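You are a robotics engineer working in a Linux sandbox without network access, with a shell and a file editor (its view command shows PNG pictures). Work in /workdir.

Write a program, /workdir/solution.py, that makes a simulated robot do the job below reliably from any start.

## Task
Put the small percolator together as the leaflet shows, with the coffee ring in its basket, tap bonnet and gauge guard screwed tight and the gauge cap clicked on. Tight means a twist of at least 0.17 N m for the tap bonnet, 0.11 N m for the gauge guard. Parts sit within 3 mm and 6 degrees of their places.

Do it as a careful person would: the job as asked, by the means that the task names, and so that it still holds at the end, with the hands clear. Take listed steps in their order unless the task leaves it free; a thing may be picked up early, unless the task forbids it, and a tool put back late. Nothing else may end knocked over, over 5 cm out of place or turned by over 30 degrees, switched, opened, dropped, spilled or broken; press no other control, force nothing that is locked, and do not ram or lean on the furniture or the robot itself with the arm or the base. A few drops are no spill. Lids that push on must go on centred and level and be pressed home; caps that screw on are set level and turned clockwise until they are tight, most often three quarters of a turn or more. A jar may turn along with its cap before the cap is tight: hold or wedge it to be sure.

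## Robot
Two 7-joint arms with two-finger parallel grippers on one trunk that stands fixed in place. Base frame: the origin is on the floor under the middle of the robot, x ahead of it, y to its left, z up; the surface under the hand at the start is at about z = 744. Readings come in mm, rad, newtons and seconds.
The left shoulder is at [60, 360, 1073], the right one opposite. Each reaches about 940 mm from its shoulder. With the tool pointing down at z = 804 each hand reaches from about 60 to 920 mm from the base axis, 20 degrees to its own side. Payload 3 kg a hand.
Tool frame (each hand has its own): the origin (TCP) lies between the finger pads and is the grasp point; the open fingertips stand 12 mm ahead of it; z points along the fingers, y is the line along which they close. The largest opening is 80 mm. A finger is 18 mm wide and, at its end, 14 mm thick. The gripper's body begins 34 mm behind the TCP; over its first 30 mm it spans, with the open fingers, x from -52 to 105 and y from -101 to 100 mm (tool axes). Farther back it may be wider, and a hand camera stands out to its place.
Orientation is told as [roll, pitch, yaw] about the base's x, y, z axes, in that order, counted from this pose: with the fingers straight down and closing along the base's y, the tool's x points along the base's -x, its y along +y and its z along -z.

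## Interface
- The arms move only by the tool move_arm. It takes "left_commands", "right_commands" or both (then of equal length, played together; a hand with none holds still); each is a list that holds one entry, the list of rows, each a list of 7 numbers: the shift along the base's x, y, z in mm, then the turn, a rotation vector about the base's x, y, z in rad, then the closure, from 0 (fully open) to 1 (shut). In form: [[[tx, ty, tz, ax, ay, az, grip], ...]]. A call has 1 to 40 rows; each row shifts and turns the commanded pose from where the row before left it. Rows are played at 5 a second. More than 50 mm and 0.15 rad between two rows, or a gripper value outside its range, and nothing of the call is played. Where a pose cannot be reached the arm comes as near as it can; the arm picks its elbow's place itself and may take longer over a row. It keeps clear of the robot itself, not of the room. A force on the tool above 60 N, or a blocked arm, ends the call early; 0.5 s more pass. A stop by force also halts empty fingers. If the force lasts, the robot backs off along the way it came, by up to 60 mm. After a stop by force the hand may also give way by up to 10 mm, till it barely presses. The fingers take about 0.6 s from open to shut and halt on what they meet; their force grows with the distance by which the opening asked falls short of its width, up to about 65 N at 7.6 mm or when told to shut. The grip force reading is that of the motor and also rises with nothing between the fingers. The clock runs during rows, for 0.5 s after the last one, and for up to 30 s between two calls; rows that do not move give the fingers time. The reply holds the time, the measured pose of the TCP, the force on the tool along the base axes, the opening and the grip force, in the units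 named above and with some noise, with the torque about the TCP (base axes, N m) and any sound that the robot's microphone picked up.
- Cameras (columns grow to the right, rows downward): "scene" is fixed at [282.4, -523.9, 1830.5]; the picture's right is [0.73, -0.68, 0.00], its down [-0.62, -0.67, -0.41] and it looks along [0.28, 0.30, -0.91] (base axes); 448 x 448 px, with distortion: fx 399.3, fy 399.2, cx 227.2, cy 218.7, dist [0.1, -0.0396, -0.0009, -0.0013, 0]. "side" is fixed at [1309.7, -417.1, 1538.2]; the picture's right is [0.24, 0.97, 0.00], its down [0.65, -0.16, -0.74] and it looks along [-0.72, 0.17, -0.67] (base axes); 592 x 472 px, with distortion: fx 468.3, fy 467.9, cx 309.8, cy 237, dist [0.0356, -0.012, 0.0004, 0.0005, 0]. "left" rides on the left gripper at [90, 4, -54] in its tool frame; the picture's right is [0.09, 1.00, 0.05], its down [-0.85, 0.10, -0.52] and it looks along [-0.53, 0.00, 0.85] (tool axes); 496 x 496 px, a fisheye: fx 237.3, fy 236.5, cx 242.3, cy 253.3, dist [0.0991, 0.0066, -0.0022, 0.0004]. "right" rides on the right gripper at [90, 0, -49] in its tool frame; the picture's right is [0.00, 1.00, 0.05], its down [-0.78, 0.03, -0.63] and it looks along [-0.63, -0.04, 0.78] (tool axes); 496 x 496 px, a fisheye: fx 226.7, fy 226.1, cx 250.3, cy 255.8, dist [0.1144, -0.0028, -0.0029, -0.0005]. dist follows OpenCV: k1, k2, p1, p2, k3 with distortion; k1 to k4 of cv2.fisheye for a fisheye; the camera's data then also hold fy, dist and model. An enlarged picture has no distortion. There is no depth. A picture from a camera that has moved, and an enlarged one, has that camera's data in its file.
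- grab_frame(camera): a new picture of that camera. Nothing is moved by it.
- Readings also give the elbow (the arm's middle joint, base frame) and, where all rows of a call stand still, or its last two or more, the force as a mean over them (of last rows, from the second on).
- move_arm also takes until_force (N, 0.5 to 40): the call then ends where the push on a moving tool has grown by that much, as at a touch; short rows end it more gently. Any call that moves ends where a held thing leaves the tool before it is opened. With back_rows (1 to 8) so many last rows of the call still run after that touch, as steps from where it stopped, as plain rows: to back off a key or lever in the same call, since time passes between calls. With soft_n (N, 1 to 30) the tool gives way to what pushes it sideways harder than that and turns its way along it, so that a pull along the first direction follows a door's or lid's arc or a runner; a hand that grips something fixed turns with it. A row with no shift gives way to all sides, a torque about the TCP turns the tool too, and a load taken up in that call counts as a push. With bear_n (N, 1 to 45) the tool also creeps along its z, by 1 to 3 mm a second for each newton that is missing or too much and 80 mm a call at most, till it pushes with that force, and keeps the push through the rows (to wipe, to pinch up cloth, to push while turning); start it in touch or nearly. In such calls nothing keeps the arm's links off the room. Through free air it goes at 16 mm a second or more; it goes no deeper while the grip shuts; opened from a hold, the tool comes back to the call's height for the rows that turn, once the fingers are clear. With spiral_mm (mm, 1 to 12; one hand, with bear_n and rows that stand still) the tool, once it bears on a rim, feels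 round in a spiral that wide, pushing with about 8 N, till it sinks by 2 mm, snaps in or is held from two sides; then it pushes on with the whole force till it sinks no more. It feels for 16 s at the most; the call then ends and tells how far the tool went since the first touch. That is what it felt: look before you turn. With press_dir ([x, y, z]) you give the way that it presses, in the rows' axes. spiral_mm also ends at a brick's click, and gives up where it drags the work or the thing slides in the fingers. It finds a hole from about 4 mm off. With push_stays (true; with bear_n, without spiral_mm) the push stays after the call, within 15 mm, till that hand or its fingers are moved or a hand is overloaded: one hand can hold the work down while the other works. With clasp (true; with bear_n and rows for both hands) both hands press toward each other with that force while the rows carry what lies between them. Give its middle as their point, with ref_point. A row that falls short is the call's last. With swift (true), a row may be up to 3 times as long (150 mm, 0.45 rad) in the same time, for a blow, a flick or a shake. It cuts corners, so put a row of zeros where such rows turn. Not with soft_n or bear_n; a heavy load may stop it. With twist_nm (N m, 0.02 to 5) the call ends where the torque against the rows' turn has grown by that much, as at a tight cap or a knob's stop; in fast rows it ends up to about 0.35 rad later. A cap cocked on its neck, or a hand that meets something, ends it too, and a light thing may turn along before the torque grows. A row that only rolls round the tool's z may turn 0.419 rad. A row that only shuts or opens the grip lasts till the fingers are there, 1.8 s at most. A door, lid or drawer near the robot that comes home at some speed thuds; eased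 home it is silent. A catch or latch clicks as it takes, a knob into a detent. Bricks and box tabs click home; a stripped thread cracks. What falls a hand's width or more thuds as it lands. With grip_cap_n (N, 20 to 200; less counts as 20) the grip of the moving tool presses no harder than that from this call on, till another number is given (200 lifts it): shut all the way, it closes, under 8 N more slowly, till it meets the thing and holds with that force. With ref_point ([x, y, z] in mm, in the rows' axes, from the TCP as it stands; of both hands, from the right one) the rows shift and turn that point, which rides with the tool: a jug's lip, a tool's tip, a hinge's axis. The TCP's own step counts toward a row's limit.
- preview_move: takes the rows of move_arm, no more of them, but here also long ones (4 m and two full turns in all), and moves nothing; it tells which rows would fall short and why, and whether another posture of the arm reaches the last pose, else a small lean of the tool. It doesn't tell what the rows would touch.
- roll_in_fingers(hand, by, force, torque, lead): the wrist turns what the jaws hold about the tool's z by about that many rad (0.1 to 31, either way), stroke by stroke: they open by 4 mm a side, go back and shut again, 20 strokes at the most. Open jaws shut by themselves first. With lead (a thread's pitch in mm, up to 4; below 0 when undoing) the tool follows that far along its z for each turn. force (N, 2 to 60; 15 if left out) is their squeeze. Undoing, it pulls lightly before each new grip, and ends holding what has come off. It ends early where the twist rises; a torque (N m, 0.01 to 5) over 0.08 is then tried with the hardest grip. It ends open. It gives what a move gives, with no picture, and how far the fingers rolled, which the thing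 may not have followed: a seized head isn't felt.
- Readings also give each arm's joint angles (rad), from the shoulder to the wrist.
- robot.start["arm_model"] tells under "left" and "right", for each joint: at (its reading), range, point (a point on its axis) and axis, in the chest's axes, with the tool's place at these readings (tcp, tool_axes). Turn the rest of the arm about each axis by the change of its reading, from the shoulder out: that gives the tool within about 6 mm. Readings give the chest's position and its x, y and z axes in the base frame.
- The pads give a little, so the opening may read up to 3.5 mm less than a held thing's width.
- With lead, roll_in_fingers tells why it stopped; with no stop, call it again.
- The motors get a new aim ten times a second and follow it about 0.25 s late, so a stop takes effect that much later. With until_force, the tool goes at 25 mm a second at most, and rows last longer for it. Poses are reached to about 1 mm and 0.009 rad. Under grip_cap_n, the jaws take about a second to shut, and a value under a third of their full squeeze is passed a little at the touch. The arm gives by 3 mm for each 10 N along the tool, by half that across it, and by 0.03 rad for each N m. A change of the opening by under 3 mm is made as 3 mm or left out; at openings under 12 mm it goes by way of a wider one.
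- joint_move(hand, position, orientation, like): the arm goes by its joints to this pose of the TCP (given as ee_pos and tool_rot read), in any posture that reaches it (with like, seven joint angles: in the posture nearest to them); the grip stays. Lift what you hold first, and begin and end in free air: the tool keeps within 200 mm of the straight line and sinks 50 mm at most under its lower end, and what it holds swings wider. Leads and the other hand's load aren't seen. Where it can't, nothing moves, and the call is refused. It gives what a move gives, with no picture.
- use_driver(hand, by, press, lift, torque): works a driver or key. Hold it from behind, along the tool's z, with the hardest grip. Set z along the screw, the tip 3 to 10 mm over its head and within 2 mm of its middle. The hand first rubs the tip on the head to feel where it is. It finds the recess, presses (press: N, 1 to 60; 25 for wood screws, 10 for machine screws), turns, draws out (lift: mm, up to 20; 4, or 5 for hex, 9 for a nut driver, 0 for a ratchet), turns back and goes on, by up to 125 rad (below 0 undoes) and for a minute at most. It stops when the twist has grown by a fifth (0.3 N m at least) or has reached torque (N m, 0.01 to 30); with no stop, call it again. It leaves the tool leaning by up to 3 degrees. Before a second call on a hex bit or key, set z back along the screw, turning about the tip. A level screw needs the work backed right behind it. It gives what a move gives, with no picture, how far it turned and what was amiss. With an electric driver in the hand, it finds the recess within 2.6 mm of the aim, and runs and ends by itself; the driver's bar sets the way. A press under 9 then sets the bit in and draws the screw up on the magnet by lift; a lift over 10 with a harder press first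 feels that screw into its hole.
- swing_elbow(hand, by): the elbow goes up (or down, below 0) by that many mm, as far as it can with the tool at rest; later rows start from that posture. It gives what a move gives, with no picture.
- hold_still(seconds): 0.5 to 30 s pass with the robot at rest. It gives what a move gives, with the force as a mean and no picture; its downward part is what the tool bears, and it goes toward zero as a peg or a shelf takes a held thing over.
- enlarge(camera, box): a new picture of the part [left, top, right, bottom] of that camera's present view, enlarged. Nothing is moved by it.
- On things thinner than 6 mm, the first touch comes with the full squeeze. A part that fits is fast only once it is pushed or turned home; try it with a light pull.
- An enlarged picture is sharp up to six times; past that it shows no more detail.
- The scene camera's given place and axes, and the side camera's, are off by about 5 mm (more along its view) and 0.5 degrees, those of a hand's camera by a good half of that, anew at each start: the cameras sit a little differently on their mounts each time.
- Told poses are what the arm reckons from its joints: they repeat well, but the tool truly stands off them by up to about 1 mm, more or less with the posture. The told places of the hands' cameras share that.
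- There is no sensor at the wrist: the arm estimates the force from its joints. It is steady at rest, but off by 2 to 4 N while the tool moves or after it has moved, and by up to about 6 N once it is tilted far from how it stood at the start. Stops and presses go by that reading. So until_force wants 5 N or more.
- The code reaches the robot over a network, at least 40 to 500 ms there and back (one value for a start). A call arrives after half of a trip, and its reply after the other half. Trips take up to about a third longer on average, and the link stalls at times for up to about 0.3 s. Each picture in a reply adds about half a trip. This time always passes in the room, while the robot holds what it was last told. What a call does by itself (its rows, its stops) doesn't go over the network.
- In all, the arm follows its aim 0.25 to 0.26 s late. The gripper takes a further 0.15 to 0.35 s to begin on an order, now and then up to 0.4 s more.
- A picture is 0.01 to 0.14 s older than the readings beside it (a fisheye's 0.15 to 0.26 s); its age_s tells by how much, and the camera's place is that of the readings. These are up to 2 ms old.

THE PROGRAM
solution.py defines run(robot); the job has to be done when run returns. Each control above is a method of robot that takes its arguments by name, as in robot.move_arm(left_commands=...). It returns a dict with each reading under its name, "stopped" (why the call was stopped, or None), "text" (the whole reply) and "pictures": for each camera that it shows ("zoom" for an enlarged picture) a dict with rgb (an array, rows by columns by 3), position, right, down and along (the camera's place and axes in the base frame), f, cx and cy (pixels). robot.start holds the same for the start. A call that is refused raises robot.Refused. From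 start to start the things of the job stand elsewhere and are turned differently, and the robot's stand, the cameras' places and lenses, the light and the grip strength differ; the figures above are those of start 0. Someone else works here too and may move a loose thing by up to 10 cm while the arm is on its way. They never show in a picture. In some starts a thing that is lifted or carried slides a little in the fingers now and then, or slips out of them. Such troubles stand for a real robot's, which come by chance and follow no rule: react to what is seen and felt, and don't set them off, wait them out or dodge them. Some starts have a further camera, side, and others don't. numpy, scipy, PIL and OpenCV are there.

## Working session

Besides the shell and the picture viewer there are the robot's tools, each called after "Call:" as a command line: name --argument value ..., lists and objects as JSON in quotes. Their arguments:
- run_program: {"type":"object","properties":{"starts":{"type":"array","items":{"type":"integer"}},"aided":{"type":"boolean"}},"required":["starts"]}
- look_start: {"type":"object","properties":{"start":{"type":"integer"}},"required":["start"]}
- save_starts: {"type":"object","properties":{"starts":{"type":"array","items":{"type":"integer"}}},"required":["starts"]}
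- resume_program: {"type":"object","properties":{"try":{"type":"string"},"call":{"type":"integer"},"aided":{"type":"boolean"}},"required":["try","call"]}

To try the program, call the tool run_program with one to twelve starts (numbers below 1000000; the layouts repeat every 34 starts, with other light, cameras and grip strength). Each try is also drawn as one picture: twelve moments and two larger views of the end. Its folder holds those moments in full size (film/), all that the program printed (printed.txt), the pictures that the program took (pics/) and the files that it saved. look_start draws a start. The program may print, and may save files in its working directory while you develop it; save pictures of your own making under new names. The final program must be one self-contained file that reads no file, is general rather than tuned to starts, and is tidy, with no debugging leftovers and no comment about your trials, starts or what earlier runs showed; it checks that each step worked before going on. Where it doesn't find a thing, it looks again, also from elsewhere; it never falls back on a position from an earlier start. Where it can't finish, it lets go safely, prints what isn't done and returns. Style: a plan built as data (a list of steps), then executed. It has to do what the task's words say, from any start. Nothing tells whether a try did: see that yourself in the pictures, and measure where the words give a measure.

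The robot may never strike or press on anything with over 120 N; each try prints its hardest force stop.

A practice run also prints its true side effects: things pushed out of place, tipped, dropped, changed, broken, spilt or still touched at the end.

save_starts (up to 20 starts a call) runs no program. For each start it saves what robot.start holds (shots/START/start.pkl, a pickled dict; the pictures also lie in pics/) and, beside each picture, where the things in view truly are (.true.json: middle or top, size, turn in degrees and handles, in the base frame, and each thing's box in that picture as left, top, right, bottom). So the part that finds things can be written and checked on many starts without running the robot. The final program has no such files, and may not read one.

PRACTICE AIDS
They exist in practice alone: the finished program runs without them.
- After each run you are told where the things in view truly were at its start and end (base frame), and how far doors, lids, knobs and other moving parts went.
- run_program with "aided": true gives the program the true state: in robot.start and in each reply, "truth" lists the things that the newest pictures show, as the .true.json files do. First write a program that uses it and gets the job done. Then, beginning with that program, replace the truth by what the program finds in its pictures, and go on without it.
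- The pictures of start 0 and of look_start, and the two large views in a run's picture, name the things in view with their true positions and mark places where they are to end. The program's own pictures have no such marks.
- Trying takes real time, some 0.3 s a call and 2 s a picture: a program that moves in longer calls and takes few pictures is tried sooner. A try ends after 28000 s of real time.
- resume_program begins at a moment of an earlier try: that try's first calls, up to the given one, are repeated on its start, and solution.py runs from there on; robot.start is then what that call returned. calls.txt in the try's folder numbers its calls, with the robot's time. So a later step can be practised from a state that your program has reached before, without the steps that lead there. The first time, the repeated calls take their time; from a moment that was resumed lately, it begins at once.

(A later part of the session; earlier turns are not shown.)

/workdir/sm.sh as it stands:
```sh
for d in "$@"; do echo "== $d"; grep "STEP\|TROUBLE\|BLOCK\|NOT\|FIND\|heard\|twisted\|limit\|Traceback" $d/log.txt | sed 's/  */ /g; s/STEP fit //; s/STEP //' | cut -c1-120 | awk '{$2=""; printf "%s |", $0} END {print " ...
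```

Call:
run_program --starts '[75,65,52,53,97,66,40,35,36,48,50,55]' --aided true

```text
start 75: the program ran to its end; ended at 252 s after 196 calls; force stops 0; side effects: none; picture: runs/042_start75/film.png
truly, at the start (base frame, mm): pump stem middle [748.0, -145.0, 823.0], turned -103.0 degrees; stem spring middle [835.0, -59.0, 752.0], turned -8.0 degrees; coffee basket middle [764.0, -1.0, 772.0], turned -95.0 degrees; coffee filter ring middle [591.0, -499.0, 757.0], turned -47.0 degrees; spreader plate middle [615.0, -89.0, 756.0], turned 150.0 degrees; percolator lid middle [611.0, -676.0, 771.0], turned -126.0 degrees; tap seat cup middle [804.0, 108.0, 763.0], turned -15.0 degrees; tap spring middle [557.0, 80.0, 751.0], turned 144.0 degrees; sight tube middle [671.0, -530.0, 811.0], turned -161.0 degrees; tap bonnet middle [666.0, 31.0, 764.0], turned -13.0 degrees; gauge guard middle [744.0, -579.0, 810.0], turned -23.0 degrees; gauge cap middle [478.0, -603.0, 760.0], turned 69.0 degrees; small percolator middle [720.0, -358.0, 856.0], turned -61.0 degrees; lid tray middle [606.0, -609.0, 756.0], turned -123.0 degrees; basket tray middle [683.0, -40.0, 750.0], turned -105.0 degrees
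truly, at the end (base frame, mm): pump stem middle [736.0, -307.0, 878.0], turned -119.0 degrees; stem spring middle [736.0, -304.0, 881.0], turned -55.0 degrees; coffee basket middle [746.0, -367.0, 868.0], turned -73.0 degrees; coffee filter ring middle [591.0, -499.0, 757.0], turned -47.0 degrees; spreader plate middle [615.0, -89.0, 756.0], turned 150.0 degrees; percolator lid middle [611.0, -676.0, 771.0], turned -126.0 degrees; tap seat cup middle [804.0, 108.0, 763.0], turned -15.0 degrees; tap spring middle [557.0, 80.0, 751.0], turned 144.0 degrees; sight tube middle [671.0, -530.0, 811.0], turned -161.0 degrees; tap bonnet middle [666.0, 31.0, 764.0], turned -13.0 degrees; gauge guard middle [744.0, -579.0, 810.0], turned -23.0 degrees; gauge cap middle [478.0, -603.0, 760.0], turned 69.0 degrees; lid tray middle [606.0, -609.0, 756.0], turned -123.0 degrees
Stopped: the basket was not found. Not done: fit basket, fit coffee ring, fit spreader plate, fit lid, fit seat cup, plumb seat cup, fit tap spring, fit bonnet, screw bonnet, fit gauge guard, screw gauge guard, fit sight tube, fit gauge cap

start 65: the program ran to its end; ended at 858 s after 555 calls; force stops 0; side effects: none; picture: runs/042_start65/film.png
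truly, at the start (base frame, mm): pump stem middle [785.0, -127.0, 820.0], turned -90.0 degrees; stem spring middle [630.0, 112.0, 753.0], turned -97.0 degrees; coffee basket middle [789.0, 7.0, 770.0], turned 129.0 degrees; coffee filter ring middle [506.0, -553.0, 754.0], turned 143.0 degrees; spreader plate middle [643.0, -67.0, 753.0], turned 56.0 degrees; percolator lid middle [612.0, -670.0, 769.0], turned -71.0 degrees; tap seat cup middle [862.0, -108.0, 761.0], turned 94.0 degrees; tap spring middle [735.0, -71.0, 752.0], turned -138.0 degrees; sight tube middle [593.0, -526.0, 809.0], turned 122.0 degrees; tap bonnet middle [621.0, 63.0, 773.0], turned -121.0 degrees; gauge guard middle [688.0, -531.0, 808.0], turned -21.0 degrees; gauge cap middle [488.0, -687.0, 757.0], turned -10.0 degrees; small percolator middle [637.0, -310.0, 854.0], turned -110.0 degrees; basket tray middle [717.0, -24.0, 747.0], turned -103.0 degrees; lid tray middle [580.0, -622.0, 753.0], turned -95.0 degrees
truly, at the end (base frame, mm): pump stem middle [662.0, -322.0, 878.0], turned -88.0 degrees; stem spring middle [662.0, -323.0, 882.0], turned -93.0 degrees; coffee basket middle [662.0, -322.0, 915.0], turned 134.0 degrees; coffee filter ring middle [663.0, -322.0, 902.0], turned -162.0 degrees; spreader plate middle [662.0, -323.0, 941.0], turned 25.0 degrees; percolator lid middle [661.0, -321.0, 982.0], turned -69.0 degrees; tap seat cup middle [538.0, -280.0, 835.0], turned 94.0 degrees; tap spring middle [539.0, -280.0, 839.0], turned -104.0 degrees; sight tube middle [559.0, -383.0, 895.0], turned 122.0 degrees; tap bonnet middle [539.0, -280.0, 858.0], turned 180.0 degrees; gauge guard middle [560.0, -383.0, 886.0], turned 26.0 degrees; gauge cap middle [560.0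, -383.0, 953.0], turned -11.0 degrees; lid tray middle [580.0, -622.0, 753.0], turned -95.0 degrees

start 52: the program ran to its end; ended at 1316 s after 692 calls; force stops 0; side effects: none; picture: runs/042_start52/film.png
truly, at the start (base frame, mm): pump stem middle [757.0, 156.0, 826.0], turned 112.0 degrees; stem spring middle [607.0, 302.0, 759.0], turned -150.0 degrees; coffee basket middle [709.0, 289.0, 776.0], turned 103.0 degrees; coffee filter ring middle [516.0, -355.0, 760.0], turned -59.0 degrees; spreader plate middle [604.0, 180.0, 759.0], turned 44.0 degrees; percolator lid middle [645.0, -439.0, 775.0], turned -22.0 degrees; tap seat cup middle [693.0, 169.0, 770.0], turned -52.0 degrees; tap spring middle [492.0, 239.0, 754.0], turned -29.0 degrees; sight tube middle [601.0, -295.0, 815.0], turned -4.0 degrees; tap bonnet middle [542.0, 348.0, 769.0], turned 25.0 degrees; gauge guard middle [687.0, -295.0, 814.0], turned 111.0 degrees; gauge cap middle [479.0, -473.0, 763.0], turned -161.0 degrees; basket tray middle [665.0, 239.0, 753.0], turned -89.0 degrees; small percolator middle [621.0, -86.0, 860.0], turned -143.0 degrees; lid tray middle [592.0, -399.0, 759.0], turned -87.0 degrees
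truly, at the end (base frame, mm): pump stem middle [636.0, -107.0, 884.0], turned 114.0 degrees; stem spring middle [636.0, -107.0, 888.0], turned -158.0 degrees; coffee basket middle [636.0, -107.0, 920.0], turned 105.0 degrees; coffee filter ring middle [636.0, -108.0, 908.0], turned -42.0 degrees; spreader plate middle [637.0, -107.0, 947.0], turned 46.0 degrees; percolator lid middle [635.0, -107.0, 988.0], turned -21.0 degrees; tap seat cup middle [554.0, -6.0, 840.0], turned -74.0 degrees; tap spring middle [554.0, -6.0, 844.0], turned 93.0 degrees; sight tube middle [517.0, -105.0, 901.0], turned -3.0 degrees; tap bonnet middle [554.0, -5.0, 864.0], turned 78.0 degrees; gauge guard middle [516.0, -104.0, 892.0], turned 127.0 degrees; gauge cap middle [516.0, -104.0, 958.0], turned -165.0 degrees
Stopped: it did not sit right. Not done: fit gauge cap

start 53: the program ran to its end; ended at 978 s after 613 calls; force stops 0; side effects: none; picture: runs/042_start53/film.png
truly, at the start (base frame, mm): pump stem middle [794.0, 68.0, 812.0], turned 96.0 degrees; stem spring middle [738.0, -5.0, 745.0], turned 95.0 degrees; coffee basket middle [714.0, 171.0, 761.0], turned -76.0 degrees; coffee filter ring middle [606.0, -471.0, 746.0], turned -18.0 degrees; spreader plate middle [626.0, 31.0, 745.0], turned 170.0 degrees; percolator lid middle [745.0, -563.0, 760.0], turned -177.0 degrees; tap seat cup middle [831.0, 208.0, 752.0], turned 95.0 degrees; tap spring middle [603.0, 160.0, 744.0], turned 128.0 degrees; sight tube middle [679.0, -417.0, 800.0], turned -16.0 degrees; tap bonnet middle [552.0, 179.0, 765.0], turned -104.0 degrees; gauge guard middle [778.0, -407.0, 799.0], turned 105.0 degrees; gauge cap middle [602.0, -615.0, 749.0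], turned -76.0 degrees; small percolator middle [678.0, -182.0, 845.0], turned -111.0 degrees; basket tray middle [673.0, 102.0, 739.0], turned -85.0 degrees; lid tray middle [688.0, -516.0, 745.0], turned -84.0 degrees
truly, at the end (base frame, mm): pump stem middle [698.0, -193.0, 870.0], turned 97.0 degrees; stem spring middle [697.0, -193.0, 873.0], turned 154.0 degrees; coffee basket middle [698.0, -193.0, 906.0], turned -83.0 degrees; coffee filter ring middle [697.0, -193.0, 893.0], turned -122.0 degrees; spreader plate middle [698.0, -193.0, 932.0], turned 170.0 degrees; percolator lid middle [698.0, -193.0, 973.0], turned 180.0 degrees; tap seat cup middle [577.0, -143.0, 826.0], turned 67.0 degrees; tap spring middle [577.0, -144.0, 830.0], turned -113.0 degrees; sight tube middle [591.0, -249.0, 886.0], turned -16.0 degrees; tap bonnet middle [577.0, -144.0, 850.0], turned -75.0 degrees; gauge guard middle [592.0, -248.0, 877.0], turned 99.0 degrees; gauge cap middle [592.0, -248.0, 944.0], turned -75.0 degrees

start 97: the program ran to its end; ended at 705 s after 403 calls; force stops 0; side effects: none; picture: runs/042_start97/film.png
truly, at the start (base frame, mm): pump stem middle [800.0, -126.0, 823.0], turned 124.0 degrees; stem spring middle [715.0, -186.0, 756.0], turned 3.0 degrees; coffee basket middle [785.0, -4.0, 772.0], turned 70.0 degrees; coffee filter ring middle [473.0, -596.0, 757.0], turned -122.0 degrees; spreader plate middle [633.0, -85.0, 756.0], turned -111.0 degrees; percolator lid middle [599.0, -680.0, 771.0], turned 119.0 degrees; tap seat cup middle [671.0, 48.0, 767.0], turned -138.0 degrees; tap spring middle [602.0, 0.0, 755.0], turned 131.0 degrees; sight tube middle [560.0, -561.0, 811.0], turned -34.0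 degrees; tap bonnet middle [628.0, 59.0, 764.0], turned -54.0 degrees; gauge guard middle [670.0, -553.0, 810.0], turned -95.0 degrees; gauge cap middle [420.0, -764.0, 760.0], turned 63.0 degrees; basket tray middle [703.0, -59.0, 750.0], turned -100.0 degrees; small percolator middle [637.0, -356.0, 856.0], turned -111.0 degrees
truly, at the end (base frame, mm): pump stem middle [663.0, -365.0, 881.0], turned 123.0 degrees; stem spring middle [662.0, -366.0, 885.0], turned -27.0 degrees; coffee basket middle [663.0, -365.0, 917.0], turned 70.0 degrees; spreader plate middle [663.0, -365.0, 944.0], turned -111.0 degrees; percolator lid middle [662.0, -364.0, 984.0], turned 118.0 degrees; tap seat cup middle [542.0, -319.0, 845.0], turned -170.0 degrees; tap spring middle [603.0, 0.0, 755.0], turned 131.0 degrees; sight tube middle [560.0, -561.0, 811.0], turned -34.0 degrees; tap bonnet middle [628.0, 59.0, 764.0], turned -54.0 degrees; gauge guard middle [670.0, -553.0, 810.0], turned -95.0 degrees; gauge cap middle [420.0, -764.0, 760.0], turned 63.0 degrees; lid tray middle [544.0, -661.0, 756.0], turned -92.0 degrees
Stopped: it did not sit right. Not done: fit seat cup, plumb seat cup, fit tap spring, fit bonnet, screw bonnet, fit gauge guard, screw gauge guard, fit sight tube, fit gauge cap

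start 66: the program ran to its end; ended at 1137 s after 667 calls; force stops 1, the hardest at 89 N; side effects: none; picture: runs/042_start66/film.png
truly, at the start (base frame, mm): pump stem middle [584.0, 100.0, 828.0], turned -160.0 degrees; stem spring middle [607.0, 163.0, 761.0], turned 4.0 degrees; coffee basket middle [592.0, 272.0, 777.0], turned -50.0 degrees; coffee filter ring middle [436.0, -298.0, 762.0], turned -69.0 degrees; spreader plate middle [472.0, 188.0, 761.0], turned 149.0 degrees; percolator lid middle [539.0, -420.0, 776.0], turned -107.0 degrees; tap seat cup middle [560.0, 162.0, 772.0], turned -166.0 degrees; tap spring middle [447.0, 368.0, 760.0], turned 103.0 degrees; sight tube middle [528.0, -303.0, 816.0], turned 122.0 degrees; tap bonnet middle [456.0, 322.0, 781.0], turned 51.0 degrees; gauge guard middle [601.0, -288.0, 815.0], turned -122.0 degrees; gauge cap middle [377.0, -488.0, 765.0], turned -136.0 degrees; small percolator middle [535.0, -71.0, 861.0], turned -85.0 degrees; basket tray middle [538.0, 226.0, 755.0], turned -98.0 degrees; lid tray middle [498.0, -384.0, 761.0], turned -92.0 degrees
truly, at the end (base frame, mm): pump stem middle [565.0, -66.0, 886.0], turned -165.0 degrees; stem spring middle [564.0, -66.0, 890.0], turned -16.0 degrees; coffee basket middle [564.0, -65.0, 922.0], turned -59.0 degrees; coffee filter ring middle [564.0, -66.0, 910.0], turned -83.0 degrees; spreader plate middle [564.0, -66.0, 949.0], turned 136.0 degrees; percolator lid middle [564.0, -66.0, 990.0], turned -110.0 degrees; tap seat cup middle [435.0, -64.0, 844.0], turned -167.0 degrees; tap spring middle [435.0, -64.0, 848.0], turned 47.0 degrees; sight tube middle [487.0, -156.0, 902.0], turned 122.0 degrees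; tap bonnet middle [435.0, -64.0, 866.0], turned -179.0 degrees; gauge guard middle [487.0, -156.0, 894.0], turned -123.0 degrees; gauge cap middle [487.0, -156.0, 960.0], turned -87.0 degrees

start 40: the program ran to its end; ended at 1167 s after 626 calls; force stops 0; side effects: none; picture: runs/042_start40/film.png
truly, at the start (base frame, mm): pump stem middle [507.0, 113.0, 827.0], turned -102.0 degrees; stem spring middle [589.0, 99.0, 756.0], turned -9.0 degrees; coffee basket middle [489.0, 268.0, 777.0], turned -168.0 degrees; coffee filter ring middle [344.0, -341.0, 761.0], turned -111.0 degrees; spreader plate middle [368.0, 185.0, 760.0], turned 118.0 degrees; percolator lid middle [472.0, -430.0, 776.0], turned -118.0 degrees; tap seat cup middle [607.0, 232.0, 767.0], turned 166.0 degrees; tap spring middle [544.0, 345.0, 755.0], turned -164.0 degrees; sight tube middle [445.0, -294.0, 816.0], turned 22.0 degrees; tap bonnet middle [371.0, 324.0, 769.0], turned 1.0 degrees; gauge guard middle [547.0, -291.0, 815.0], turned 180.0 degrees; gauge cap middle [302.0, -492.0, 764.0], turned -35.0 degrees; small percolator middle [536.0, -104.0, 861.0], turned -115.0 degrees; percolator leaflet middle [792.0, 211.0, 881.0], turned -95.0 degrees; basket tray middle [432.0, 212.0, 754.0], turned -100.0 degrees
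truly, at the end (base frame, mm): pump stem middle [557.0, -128.0, 885.0], turned -114.0 degrees; stem spring middle [557.0, -127.0, 889.0], turned -16.0 degrees; coffee basket middle [558.0, -128.0, 922.0], turned -180.0 degrees; coffee filter ring middle [556.0, -128.0, 909.0], turned -100.0 degrees; spreader plate middle [558.0, -128.0, 948.0], turned 102.0 degrees; percolator lid middle [555.0, -128.0, 989.0], turned -129.0 degrees; tap seat cup middle [452.0, -51.0, 841.0], turned 129.0 degrees; tap spring middle [452.0, -51.0, 845.0], turned 117.0 degrees; sight tube middle [441.0, -157.0, 902.0], turned 22.0 degrees; tap bonnet middle [452.0, -51.0, 865.0], turned 126.0 degrees; gauge guard middle [441.0, -156.0, 893.0], turned 117.0 degrees; gauge cap middle [441.0, -156.0, 960.0], turned -36.0 degrees; lid tray middle [423.0, -403.0, 760.0], turned -96.0 degrees

start 35: the program ran to its end; ended at 1077 s after 607 calls; force stops 0; side effects: none; picture: runs/042_start35/film.png
truly, at the start (base frame, mm): pump stem middle [741.0, 71.0, 814.0], turned -160.0 degrees; stem spring middle [679.0, 72.0, 747.0], turned -55.0 degrees; coffee basket middle [755.0, 207.0, 763.0], turned -119.0 degrees; coffee filter ring middle [512.0, -327.0, 748.0], turned -25.0 degrees; spreader plate middle [606.0, 147.0, 747.0], turned 80.0 degrees; percolator lid middle [574.0, -486.0, 762.0], turned -84.0 degrees; tap seat cup middle [642.0, 242.0, 758.0], turned -108.0 degrees; tap spring middle [669.0, 344.0, 742.0], turned 4.0 degrees; sight tube middle [606.0, -336.0, 802.0], turned -15.0 degrees; tap bonnet middle [604.0, 253.0, 767.0], turned 100.0 degrees; gauge guard middle [673.0, -358.0, 801.0], turned 170.0 degrees; gauge cap middle [438.0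, -393.0, 751.0], turned 28.0 degrees; small percolator middle [675.0, -131.0, 847.0], turned -54.0 degrees; lid tray middle [547.0, -421.0, 747.0], turned -108.0 degrees; basket tray middle [676.0, 177.0, 741.0], turned -105.0 degrees
truly, at the end (base frame, mm): pump stem middle [691.0, -112.0, 872.0], turned -163.0 degrees; stem spring middle [691.0, -111.0, 876.0], turned -47.0 degrees; coffee basket middle [691.0, -112.0, 908.0], turned -120.0 degrees; coffee filter ring middle [689.0, -111.0, 896.0], turned -105.0 degrees; spreader plate middle [690.0, -112.0, 935.0], turned 81.0 degrees; percolator lid middle [690.0, -113.0, 975.0], turned -85.0 degrees; tap seat cup middle [581.0, -182.0, 828.0], turned -80.0 degrees; tap spring middle [581.0, -181.0, 832.0], turned 3.0 degrees; sight tube middle [674.0, -230.0, 889.0], turned -15.0 degrees; tap bonnet middle [581.0, -181.0, 852.0], turned 150.0 degrees; gauge guard middle [675.0, -230.0, 880.0], turned -122.0 degrees; gauge cap middle [675.0, -230.0, 946.0], turned 88.0 degrees

start 36: the program ran to its end; ended at 112 s after 83 calls; force stops 0; side effects: none; picture: runs/042_start36/film.png
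truly, at the start (base frame, mm): pump stem middle [726.0, 351.0, 814.0], turned -11.0 degrees; stem spring middle [667.0, 313.0, 747.0], turned 69.0 degrees; coffee basket middle [634.0, 459.0, 764.0], turned 100.0 degrees; coffee filter ring middle [657.0, -127.0, 748.0], turned -145.0 degrees; spreader plate middle [577.0, 293.0, 747.0], turned -1.0 degrees; percolator lid middle [779.0, -212.0, 763.0], turned -64.0 degrees; tap seat cup middle [484.0, 444.0, 758.0], turned 75.0 degrees; tap spring middle [657.0, 360.0, 746.0], turned 168.0 degrees; sight tube middle [761.0, -104.0, 803.0], turned 63.0 degrees; tap bonnet middle [478.0, 372.0, 767.0], turned 90.0 degrees; gauge guard middle [830.0, -77.0, 802.0], turned 168.0 degrees; gauge cap middle [622.0, -253.0, 751.0], turned -85.0 degrees; basket tray middle [605.0, 375.0, 741.0], turned -58.0 degrees
truly, at the end (base frame, mm): pump stem middle [763.0, 112.0, 872.0], turned -71.0 degrees; stem spring middle [762.0, 112.0, 876.0], turned 68.0 degrees; coffee basket middle [634.0, 459.0, 764.0], turned 100.0 degrees; coffee filter ring middle [657.0, -127.0, 748.0], turned -145.0 degrees; spreader plate middle [577.0, 293.0, 747.0], turned -1.0 degrees; percolator lid middle [779.0, -212.0, 763.0], turned -64.0 degrees; tap seat cup middle [484.0, 444.0, 758.0], turned 75.0 degrees; tap spring middle [657.0, 360.0, 746.0], turned 168.0 degrees; sight tube middle [761.0, -104.0, 803.0], turned 63.0 degrees; tap bonnet middle [478.0, 372.0, 767.0], turned 90.0 degrees; gauge guard middle [830.0, -77.0, 802.0], turned 168.0 degrees; gauge cap middle [622.0, -253.0, 751.0], turned -85.0 degrees
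Stopped: the stem spring does not sit right and cannot be reached. Not done: fit stem spring, fit basket, fit coffee ring, fit spreader plate, fit lid, fit seat cup, plumb seat cup, fit tap spring, fit bonnet, screw bonnet, fit gauge guard, screw gauge guard, fit sight tube, fit gauge cap

start 48: the program ran to its end; ended at 962 s after 595 calls; force stops 0; side effects: none; picture: runs/042_start48/film.png
truly, at the start (base frame, mm): pump stem middle [570.0, 200.0, 821.0], turned -84.0 degrees; stem spring middle [603.0, 199.0, 754.0], turned 131.0 degrees; coffee basket middle [507.0, 321.0, 771.0], turned -167.0 degrees; coffee filter ring middle [488.0, -237.0, 755.0], turned 163.0 degrees; spreader plate middle [424.0, 182.0, 754.0], turned -165.0 degrees; percolator lid middle [630.0, -339.0, 770.0], turned 32.0 degrees; tap seat cup middle [519.0, 202.0, 765.0], turned 114.0 degrees; tap spring middle [393.0, 84.0, 749.0], turned 125.0 degrees; sight tube middle [602.0, -214.0, 810.0], turned -107.0 degrees; tap bonnet middle [396.0, 301.0, 762.0], turned 104.0 degrees; gauge guard middle [636.0, -195.0, 809.0], turned 24.0 degrees; gauge cap middle [459.0, -315.0, 758.0], turned 10.0 degrees; percolator leaflet middle [845.0, 307.0, 875.0], turned -76.0 degrees; basket tray middle [462.0, 261.0, 748.0], turned -77.0 degrees; small percolator middle [616.0, 3.0, 855.0], turned -36.0 degrees; lid tray middle [573.0, -295.0, 754.0], turned -85.0 degrees
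truly, at the end (base frame, mm): pump stem middle [630.0, 17.0, 879.0], turned -82.0 degrees; stem spring middle [630.0, 18.0, 883.0], turned 138.0 degrees; coffee basket middle [630.0, 17.0, 916.0], turned -172.0 degrees; coffee filter ring middle [631.0, 16.0, 903.0], turned 120.0 degrees; spreader plate middle [630.0, 17.0, 942.0], turned -164.0 degrees; percolator lid middle [630.0, 16.0, 983.0], turned 32.0 degrees; tap seat cup middle [555.0, -88.0, 835.0], turned 137.0 degrees; tap spring middle [555.0, -88.0, 839.0], turned 67.0 degrees; sight tube middle [660.0, -99.0, 896.0], turned -92.0 degrees; tap bonnet middle [555.0, -88.0, 859.0], turned -104.0 degrees; gauge guard middle [660.0, -98.0, 887.0], turned 64.0 degrees; gauge cap middle [660.0, -98.0, 953.0], turned -31.0 degrees

start 50: the program ran to its end; ended at 1028 s after 667 calls; force stops 1, the hardest at 60 N; side effects: none; picture: runs/042_start50/film.png
truly, at the start (base frame, mm): pump stem middle [549.0, 118.0, 822.0], turned -55.0 degrees; stem spring middle [382.0, 234.0, 755.0], turned -76.0 degrees; coffee basket middle [483.0, 268.0, 772.0], turned 99.0 degrees; coffee filter ring middle [440.0, -320.0, 756.0], turned 51.0 degrees; spreader plate middle [400.0, 136.0, 755.0], turned -35.0 degrees; percolator lid middle [585.0, -396.0, 771.0], turned 84.0 degrees; tap seat cup middle [391.0, 288.0, 766.0], turned 30.0 degrees; tap spring middle [341.0, 243.0, 754.0], turned 33.0 degrees; sight tube middle [535.0, -271.0, 811.0], turned 27.0 degrees; tap bonnet middle [344.0, 281.0, 763.0], turned -176.0 degrees; gauge guard middle [625.0, -270.0, 810.0], turned 145.0 degrees; gauge cap middle [420.0, -484.0, 759.0], turned -104.0 degrees; small percolator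 middle [581.0, -81.0, 856.0], turned -96.0 degrees; percolator leaflet middle [793.0, 253.0, 876.0], turned -93.0 degrees; basket tray middle [451.0, 193.0, 749.0], turned -84.0 degrees
truly, at the end (base frame, mm): pump stem middle [606.0, -87.0, 880.0], turned -55.0 degrees; stem spring middle [606.0, -87.0, 884.0], turned -80.0 degrees; coffee basket middle [606.0, -87.0, 917.0], turned 94.0 degrees; coffee filter ring middle [607.0, -85.0, 904.0], turned 85.0 degrees; spreader plate middle [607.0, -87.0, 943.0], turned -39.0 degrees; percolator lid middle [605.0, -87.0, 984.0], turned 84.0 degrees; tap seat cup middle [479.0, -61.0, 837.0], turned 166.0 degrees; tap spring middle [479.0, -62.0, 840.0], turned -32.0 degrees; sight tube middle [512.0, -162.0, 897.0], turned 27.0 degrees; tap bonnet middle [478.0, -62.0, 860.0], turned 100.0 degrees; gauge guard middle [512.0, -161.0, 888.0], turned 143.0 degrees; gauge cap middle [512.0, -161.0, 955.0], turned -89.0 degrees

start 55: the program ran to its end; ended at 875 s after 596 calls; force stops 0; side effects: none; picture: runs/042_start55/film.png
truly, at the start (base frame, mm): pump stem middle [852.0, 22.0, 811.0], turned 173.0 degrees; stem spring middle [823.0, 128.0, 744.0], turned -63.0 degrees; coffee basket middle [888.0, 190.0, 760.0], turned 87.0 degrees; coffee filter ring middle [461.0, -232.0, 745.0], turned 180.0 degrees; spreader plate middle [720.0, 147.0, 744.0], turned 120.0 degrees; percolator lid middle [495.0, -403.0, 759.0], turned -58.0 degrees; tap seat cup middle [791.0, 386.0, 751.0], turned 65.0 degrees; tap spring middle [692.0, 299.0, 739.0], turned -106.0 degrees; sight tube middle [553.0, -262.0, 799.0], turned 135.0 degrees; tap bonnet middle [739.0, 306.0, 764.0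], turned 30.0 degrees; gauge guard middle [617.0, -323.0, 798.0], turned -141.0 degrees; gauge cap middle [363.0, -314.0, 748.0], turned 35.0 degrees; small percolator middle [666.0, -118.0, 844.0], turned -129.0 degrees; lid tray middle [477.0, -341.0, 744.0], turned -128.0 degrees
truly, at the end (base frame, mm): pump stem middle [673.0, -122.0, 869.0], turned 166.0 degrees; stem spring middle [673.0, -123.0, 873.0], turned -95.0 degrees; coffee basket middle [673.0, -123.0, 905.0], turned 70.0 degrees; coffee filter ring middle [673.0, -123.0, 893.0], turned 113.0 degrees; spreader plate middle [674.0, -122.0, 932.0], turned 114.0 degrees; percolator lid middle [672.0, -121.0, 973.0], turned -66.0 degrees; tap seat cup middle [581.0, -29.0, 825.0], turned 4.0 degrees; tap spring middle [581.0, -29.0, 829.0], turned -110.0 degrees; sight tube middle [554.0, -131.0, 885.0], turned 135.0 degrees; tap bonnet middle [581.0, -29.0, 849.0], turned 8.0 degrees; gauge guard middle [554.0, -131.0, 877.0], turned -154.0 degrees; gauge cap middle [554.0, -131.0, 943.0], turned 32.0 degrees
```

```bash
cd /workdir && ls && wc -l dev/* && sh sm.sh runs/042_start*
```

```text
__pycache__
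cal1.pkl
cal1.py
cal2.pkl
cal2.py
ck.py
dbg.py
dev
dev_old1
dev_old2
dev_old3
dev_old4
dev_old5
dims.py
ed.py
lg.sh
lib.py
mk.sh
mkworlds.py
mont.py
o1.txt
o2.txt
pics
rect.py
rg.py
rs.py
runs
shots
sm.sh
solution.py
start0
t1.py
t10.py
t11.py
t12.py
t13.py
t14.py
t15.py
t16.py
t17.py
t18.py
t19.py
t2.py
t20.py
t21.py
t22.py
t23.py
t24.py
t25.py
t26.py
t27.py
t28.py
t29.py
t3.py
t30.py
t31.py
t32.py
t33.py
t34.py
t35.py
t4.py
t5.py
t6.py
t7.py
t8.py
t9.py
tq.py
tr.py
tsk.py
ty.py
ty2.py
v
worlds.pkl
   142 dev/a_geom.py
    73 dev/b_kin.py
    46 dev/base0.py
    47 dev/c_parts.py
   185 dev/c_shapes.py
    58 dev/c_shapes_old.py
    90 dev/c_things.py
    27 dev/d_hand.py
   218 dev/d_vision.py
    16 dev/e1.py
    51 dev/e2.py
    17 dev/e3.py
    13 dev/e4.py
    26 dev/e5.py
    40 dev/e6.py
   146 dev/e_plan.py
   183 dev/f_arm.py
    98 dev/g_exp.py
   151 dev/g_scene.py
   117 dev/h_exp.py
   181 dev/h_planner.py
   164 dev/i_scout.py
   464 dev/j_job.py
    25 dev/x1.py
    40 dev/x2.py
     1 dev/x3.py
     1 dev/x4.py
    45 dev/xe.py
    12 dev/xr.py
     2 dev/xv.py
    77 dev/z_debug.py
  2756 total
== runs/042_start35
0  survey |34  pump stem |56  stem spring |85  basket |109  coffee ring |150  spreader plate |160  FIND tap spring [669.55 344.98 734.48] 120.0 |188  lid |219  seat cup |247  twisted [ 588.24 -183.1 841.18] to 73.73 F [0.5 3.9 5.7] gap 4.3 |251  plumb seat cup |257  tap spring |269  TROUBLE the tap spring was not where the hand came down |271  FIND tap spring [669.79 344.24 733.76] 180.0 |305  bonnet |341  screw bonnet 0.17 |442  gauge guard |452  TROUBLE the right arm was held up on its way (stopped in row 1 (right hand): the held thing left the tool; the |454  FIND gauge guard [ 672.4 -357.4 890. ] 180.0 |477  screw gauge guard 0.11 |557  sight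 tube |579  gauge cap |601  > move_arm None heard: snap |
== runs/042_start36
0  survey |30  pump stem |52  stem spring |81  NOT SEATED |
== runs/042_start40
0  survey |34  pump stem |57  stem spring |83  basket |110  coffee ring |113  TROUBLE the left arm was held up on its way (None) |116  TROUBLE the left arm was held up on its way (None) |160  spreader plate |187  lid |214  seat cup |240  twisted [443.06 -61.82 854.38] to 73.26 F [1.8 0.8 6.9] gap 3.1 |244  plumb seat cup |250  tap spring |284  BLOCKED 110.15 |293  BLOCKED 110.0 |305  bonnet |326  TROUBLE the left arm was held up on its way (stopped in row 4 (left hand): the held thing left the tool; the co |328  FIND bonnet [363.2 326.3 806.6] 180.0 |360  screw bonnet 0.17 |452  gauge guard |487  screw gauge guard 0.11 |570  sight tube |591  gauge cap |619  > move_arm None heard: snap |
== runs/042_start48
0  survey |58  FIND sight tube [ 569.79 -294.47 743.16] 300 |66  pump stem |89  stem spring |113  basket |137  coffee ring |195  spreader plate |224  lid |254  seat cup |276  twisted [556.87 -77.69 848.02] to 73.01 F [-0.5 1.1 3.9] gap 4.0 |280  plumb seat cup |282  tap spring |308  bonnet |332  screw bonnet 0.17 |431  gauge guard |452  screw gauge guard 0.11 |545  sight tube |567  gauge cap |589  > move_arm None heard: snap |
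== runs/042_start50
0  survey |45  FIND bonnet [448.14 193.81 743.45] 300 |50  pump stem |73  stem spring |96  basket |119  coffee ring |160  spreader plate |186  lid |200  TROUBLE the right arm was held up on its way (stopped in row 4 (right hand): the held thing left the tool; the |202  FIND lid [ 582.8 -393.5 926.1] 180.0 |223  > move_arm stopped in row 13 (right hand): the force on the tool passed its limit at 60 N (the readings are fro |232  seat cup |265  twisted [479.44 -66.26 850.69] to 73.96 F [ 2.4 -0.8 7.2] gap 4.2 |271  NOT SEATED |280  twisted [480.52 -66.95 857.03] to 79.6 F [-1.4 1.2 0.4] gap 3.8 |286  NOT SEATED |298  twisted [483.13 -68.13 852.05] to 75.02 F [ 3.9 -2.3 8.3] gap 3.6 |304  NOT SEATED |313  twisted [481.9 -68.06 851.65] to 74.56 F [ 0.7 -1.9 10.2] gap 3.4 |317  plumb seat cup |342  twisted [477.08 -66.47 849.31] to 72.66 F [-3.5 0.6 0.8] gap 3.8 |361  twisted [479.94 -67.57 850.54] to 73.85 F [-2.3 0.2 7.4] gap 3.8 |367  tap spring |394  bonnet |418  screw bonnet 0.17 |514  gauge guard |538  screw gauge guard 0.11 |619  sight tube |640  gauge cap |661  > move_arm None heard: snap |
== runs/042_start52
0  survey |47  FIND tap spring [661.04 238.12 748.37] 300 |52  pump stem |74  stem spring |97  basket |120  coffee ring |161  spreader plate |188  lid |216  seat cup |243  twisted [559.77 -3.44 853.47] to 73.46 F [-0.5 2.6 7.4] gap 3.2 |247  plumb seat cup |250  tap spring |274  bonnet |302  screw bonnet 0.17 |393  gauge guard |418  screw gauge guard 0.11 |517  sight tube |538  gauge cap |559  > move_arm None heard: snap |565  NOT SEATED |579  NOT SEATED |593  NOT SEATED |607  NOT SEATED |621  NOT SEATED |635  NOT SEATED |649  NOT SEATED |663  NOT SEATED |677  NOT SEATED |691  NOT SEATED |
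== runs/042_start53
0  survey |40  FIND bonnet [670.61 101.62 732.56] 300 |44  pump stem |66  stem spring |95  basket |124  coffee ring |180  spreader plate |204  lid |233  seat cup |257  twisted [ 582.21 -145.73 836.15] to 71.47 F [-1.7 0.9 5.7] gap 4.1 |261  plumb seat cup |278  twisted [ 580.95 -143.68 839.39] to 74.42 F [-0.3 -3.7 1.5] gap 3.7 |284  tap spring |315  bonnet |341  screw bonnet 0.17 |444  gauge guard |469  screw gauge guard 0.11 |564  sight tube |586  gauge cap |607  > move_arm None heard: snap |
== runs/042_start55
0  survey |55  pump stem |79  stem spring |109  basket |132  coffee ring |175  spreader plate |202  lid |233  seat cup |257  twisted [585.36 -53.77 838.91] to 73.13 F [-0.8 -0.7 3.6] gap 3.6 |261  plumb seat cup |263  tap spring |288  bonnet |310  screw bonnet 0.17 |414  gauge guard |436  BLOCKED 89.2 |445  BLOCKED 89.26 |457  screw gauge guard 0.11 |545  sight tube |566  gauge cap |590  > move_arm None heard: snap |
== runs/042_start65
0  survey |33  pump stem |57  stem spring |81  basket |104  coffee ring |168  spreader plate |193  lid |221  seat cup |243  twisted [ 539.66 -275.46 847.66] to 73.49 F [1.2 1.4 0.4] gap 3.9 |247  plumb seat cup |250  tap spring |275  bonnet |301  screw bonnet 0.17 |395  gauge guard |422  screw gauge guard 0.11 |506  sight tube |527  gauge cap |549  > move_arm None heard: snap |
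== runs/042_start66
0  survey |43  pump stem |66  stem spring |93  basket |116  coffee ring |171  spreader plate |187  TROUBLE the left arm was held up on its way (stopped in row 4 (left hand): the held thing left the tool; the co |189  FIND spreader plate [487. 162.2 916.5] 180.0 |219  lid |243  > move_arm stopped in row 3 (right hand): the force on the tool passed its limit at 89 N (the readings are from |249  seat cup |281  twisted [431.01 -73.01 854.34] to 72.21 F [-0.3 0. 4.5] gap 4.2 |285  plumb seat cup |291  tap spring |348  bonnet |371  screw bonnet 0.17 |473  gauge guard |497  screw gauge guard 0.11 |594  sight tube |615  gauge cap |659  > move_arm None heard: snap |
== runs/042_start75
0  survey |43  FIND tap spring [682.01 -38.84 744.14] 300 |50  pump stem |75  stem spring |103  basket |129  NOT SEATED |129  FIND basket [ 744.29 -345.44 893.44] 180.0 |
== runs/042_start97
0  survey |56  pump stem |79  stem spring |120  basket |144  coffee ring |183  spreader plate |207  lid |235  seat cup |258  twisted [ 541.65 -318.35 861.22] to 85.08 F [0.4 0.6 4.6] gap 3.6 |264  NOT SEATED |273  twisted [ 542.14 -318.3 860.81] to 84.68 F [-1.3 3.6 -0.2] gap 3.6 |279  NOT SEATED |289  twisted [ 541.78 -318.61 859.65] to 83.29 F [-1.2 0.3 0.9] gap 3.6 |295  NOT SEATED |304  twisted [ 541.96 -319.24 859.63] to 83.75 F [-0.2 6.9 -0.2] gap 3.2 |310  NOT SEATED |319  twisted [ 542.62 -318.24 858.84] to 83.08 F [0.9 4.5 2. ] gap 3.2 |325  NOT SEATED |335  twisted [ 542.28 -318.62 858.34] to 82.48 F [0.7 4.4 2.9] gap 3.2 |341  NOT SEATED |350  twisted [ 541.48 -318.7 858.88] to 82.66 F [ 3. 4.3 -0.4] gap 3.6 |356  NOT SEATED |365  twisted [ 541.54 -319.28 858.31] to 82.39 F [0.6 2.6 0.9] gap 3.2 |371  NOT SEATED |380  twisted [ 541.67 -318.37 858.35] to 82.51 F [0.4 2.4 1. ] gap 3.6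 |386  NOT SEATED |395  twisted [ 541.11 -318.31 857.77] to 81.63 F [1.6 3.9 0.4] gap 3.6 |401  NOT SEATED |
```

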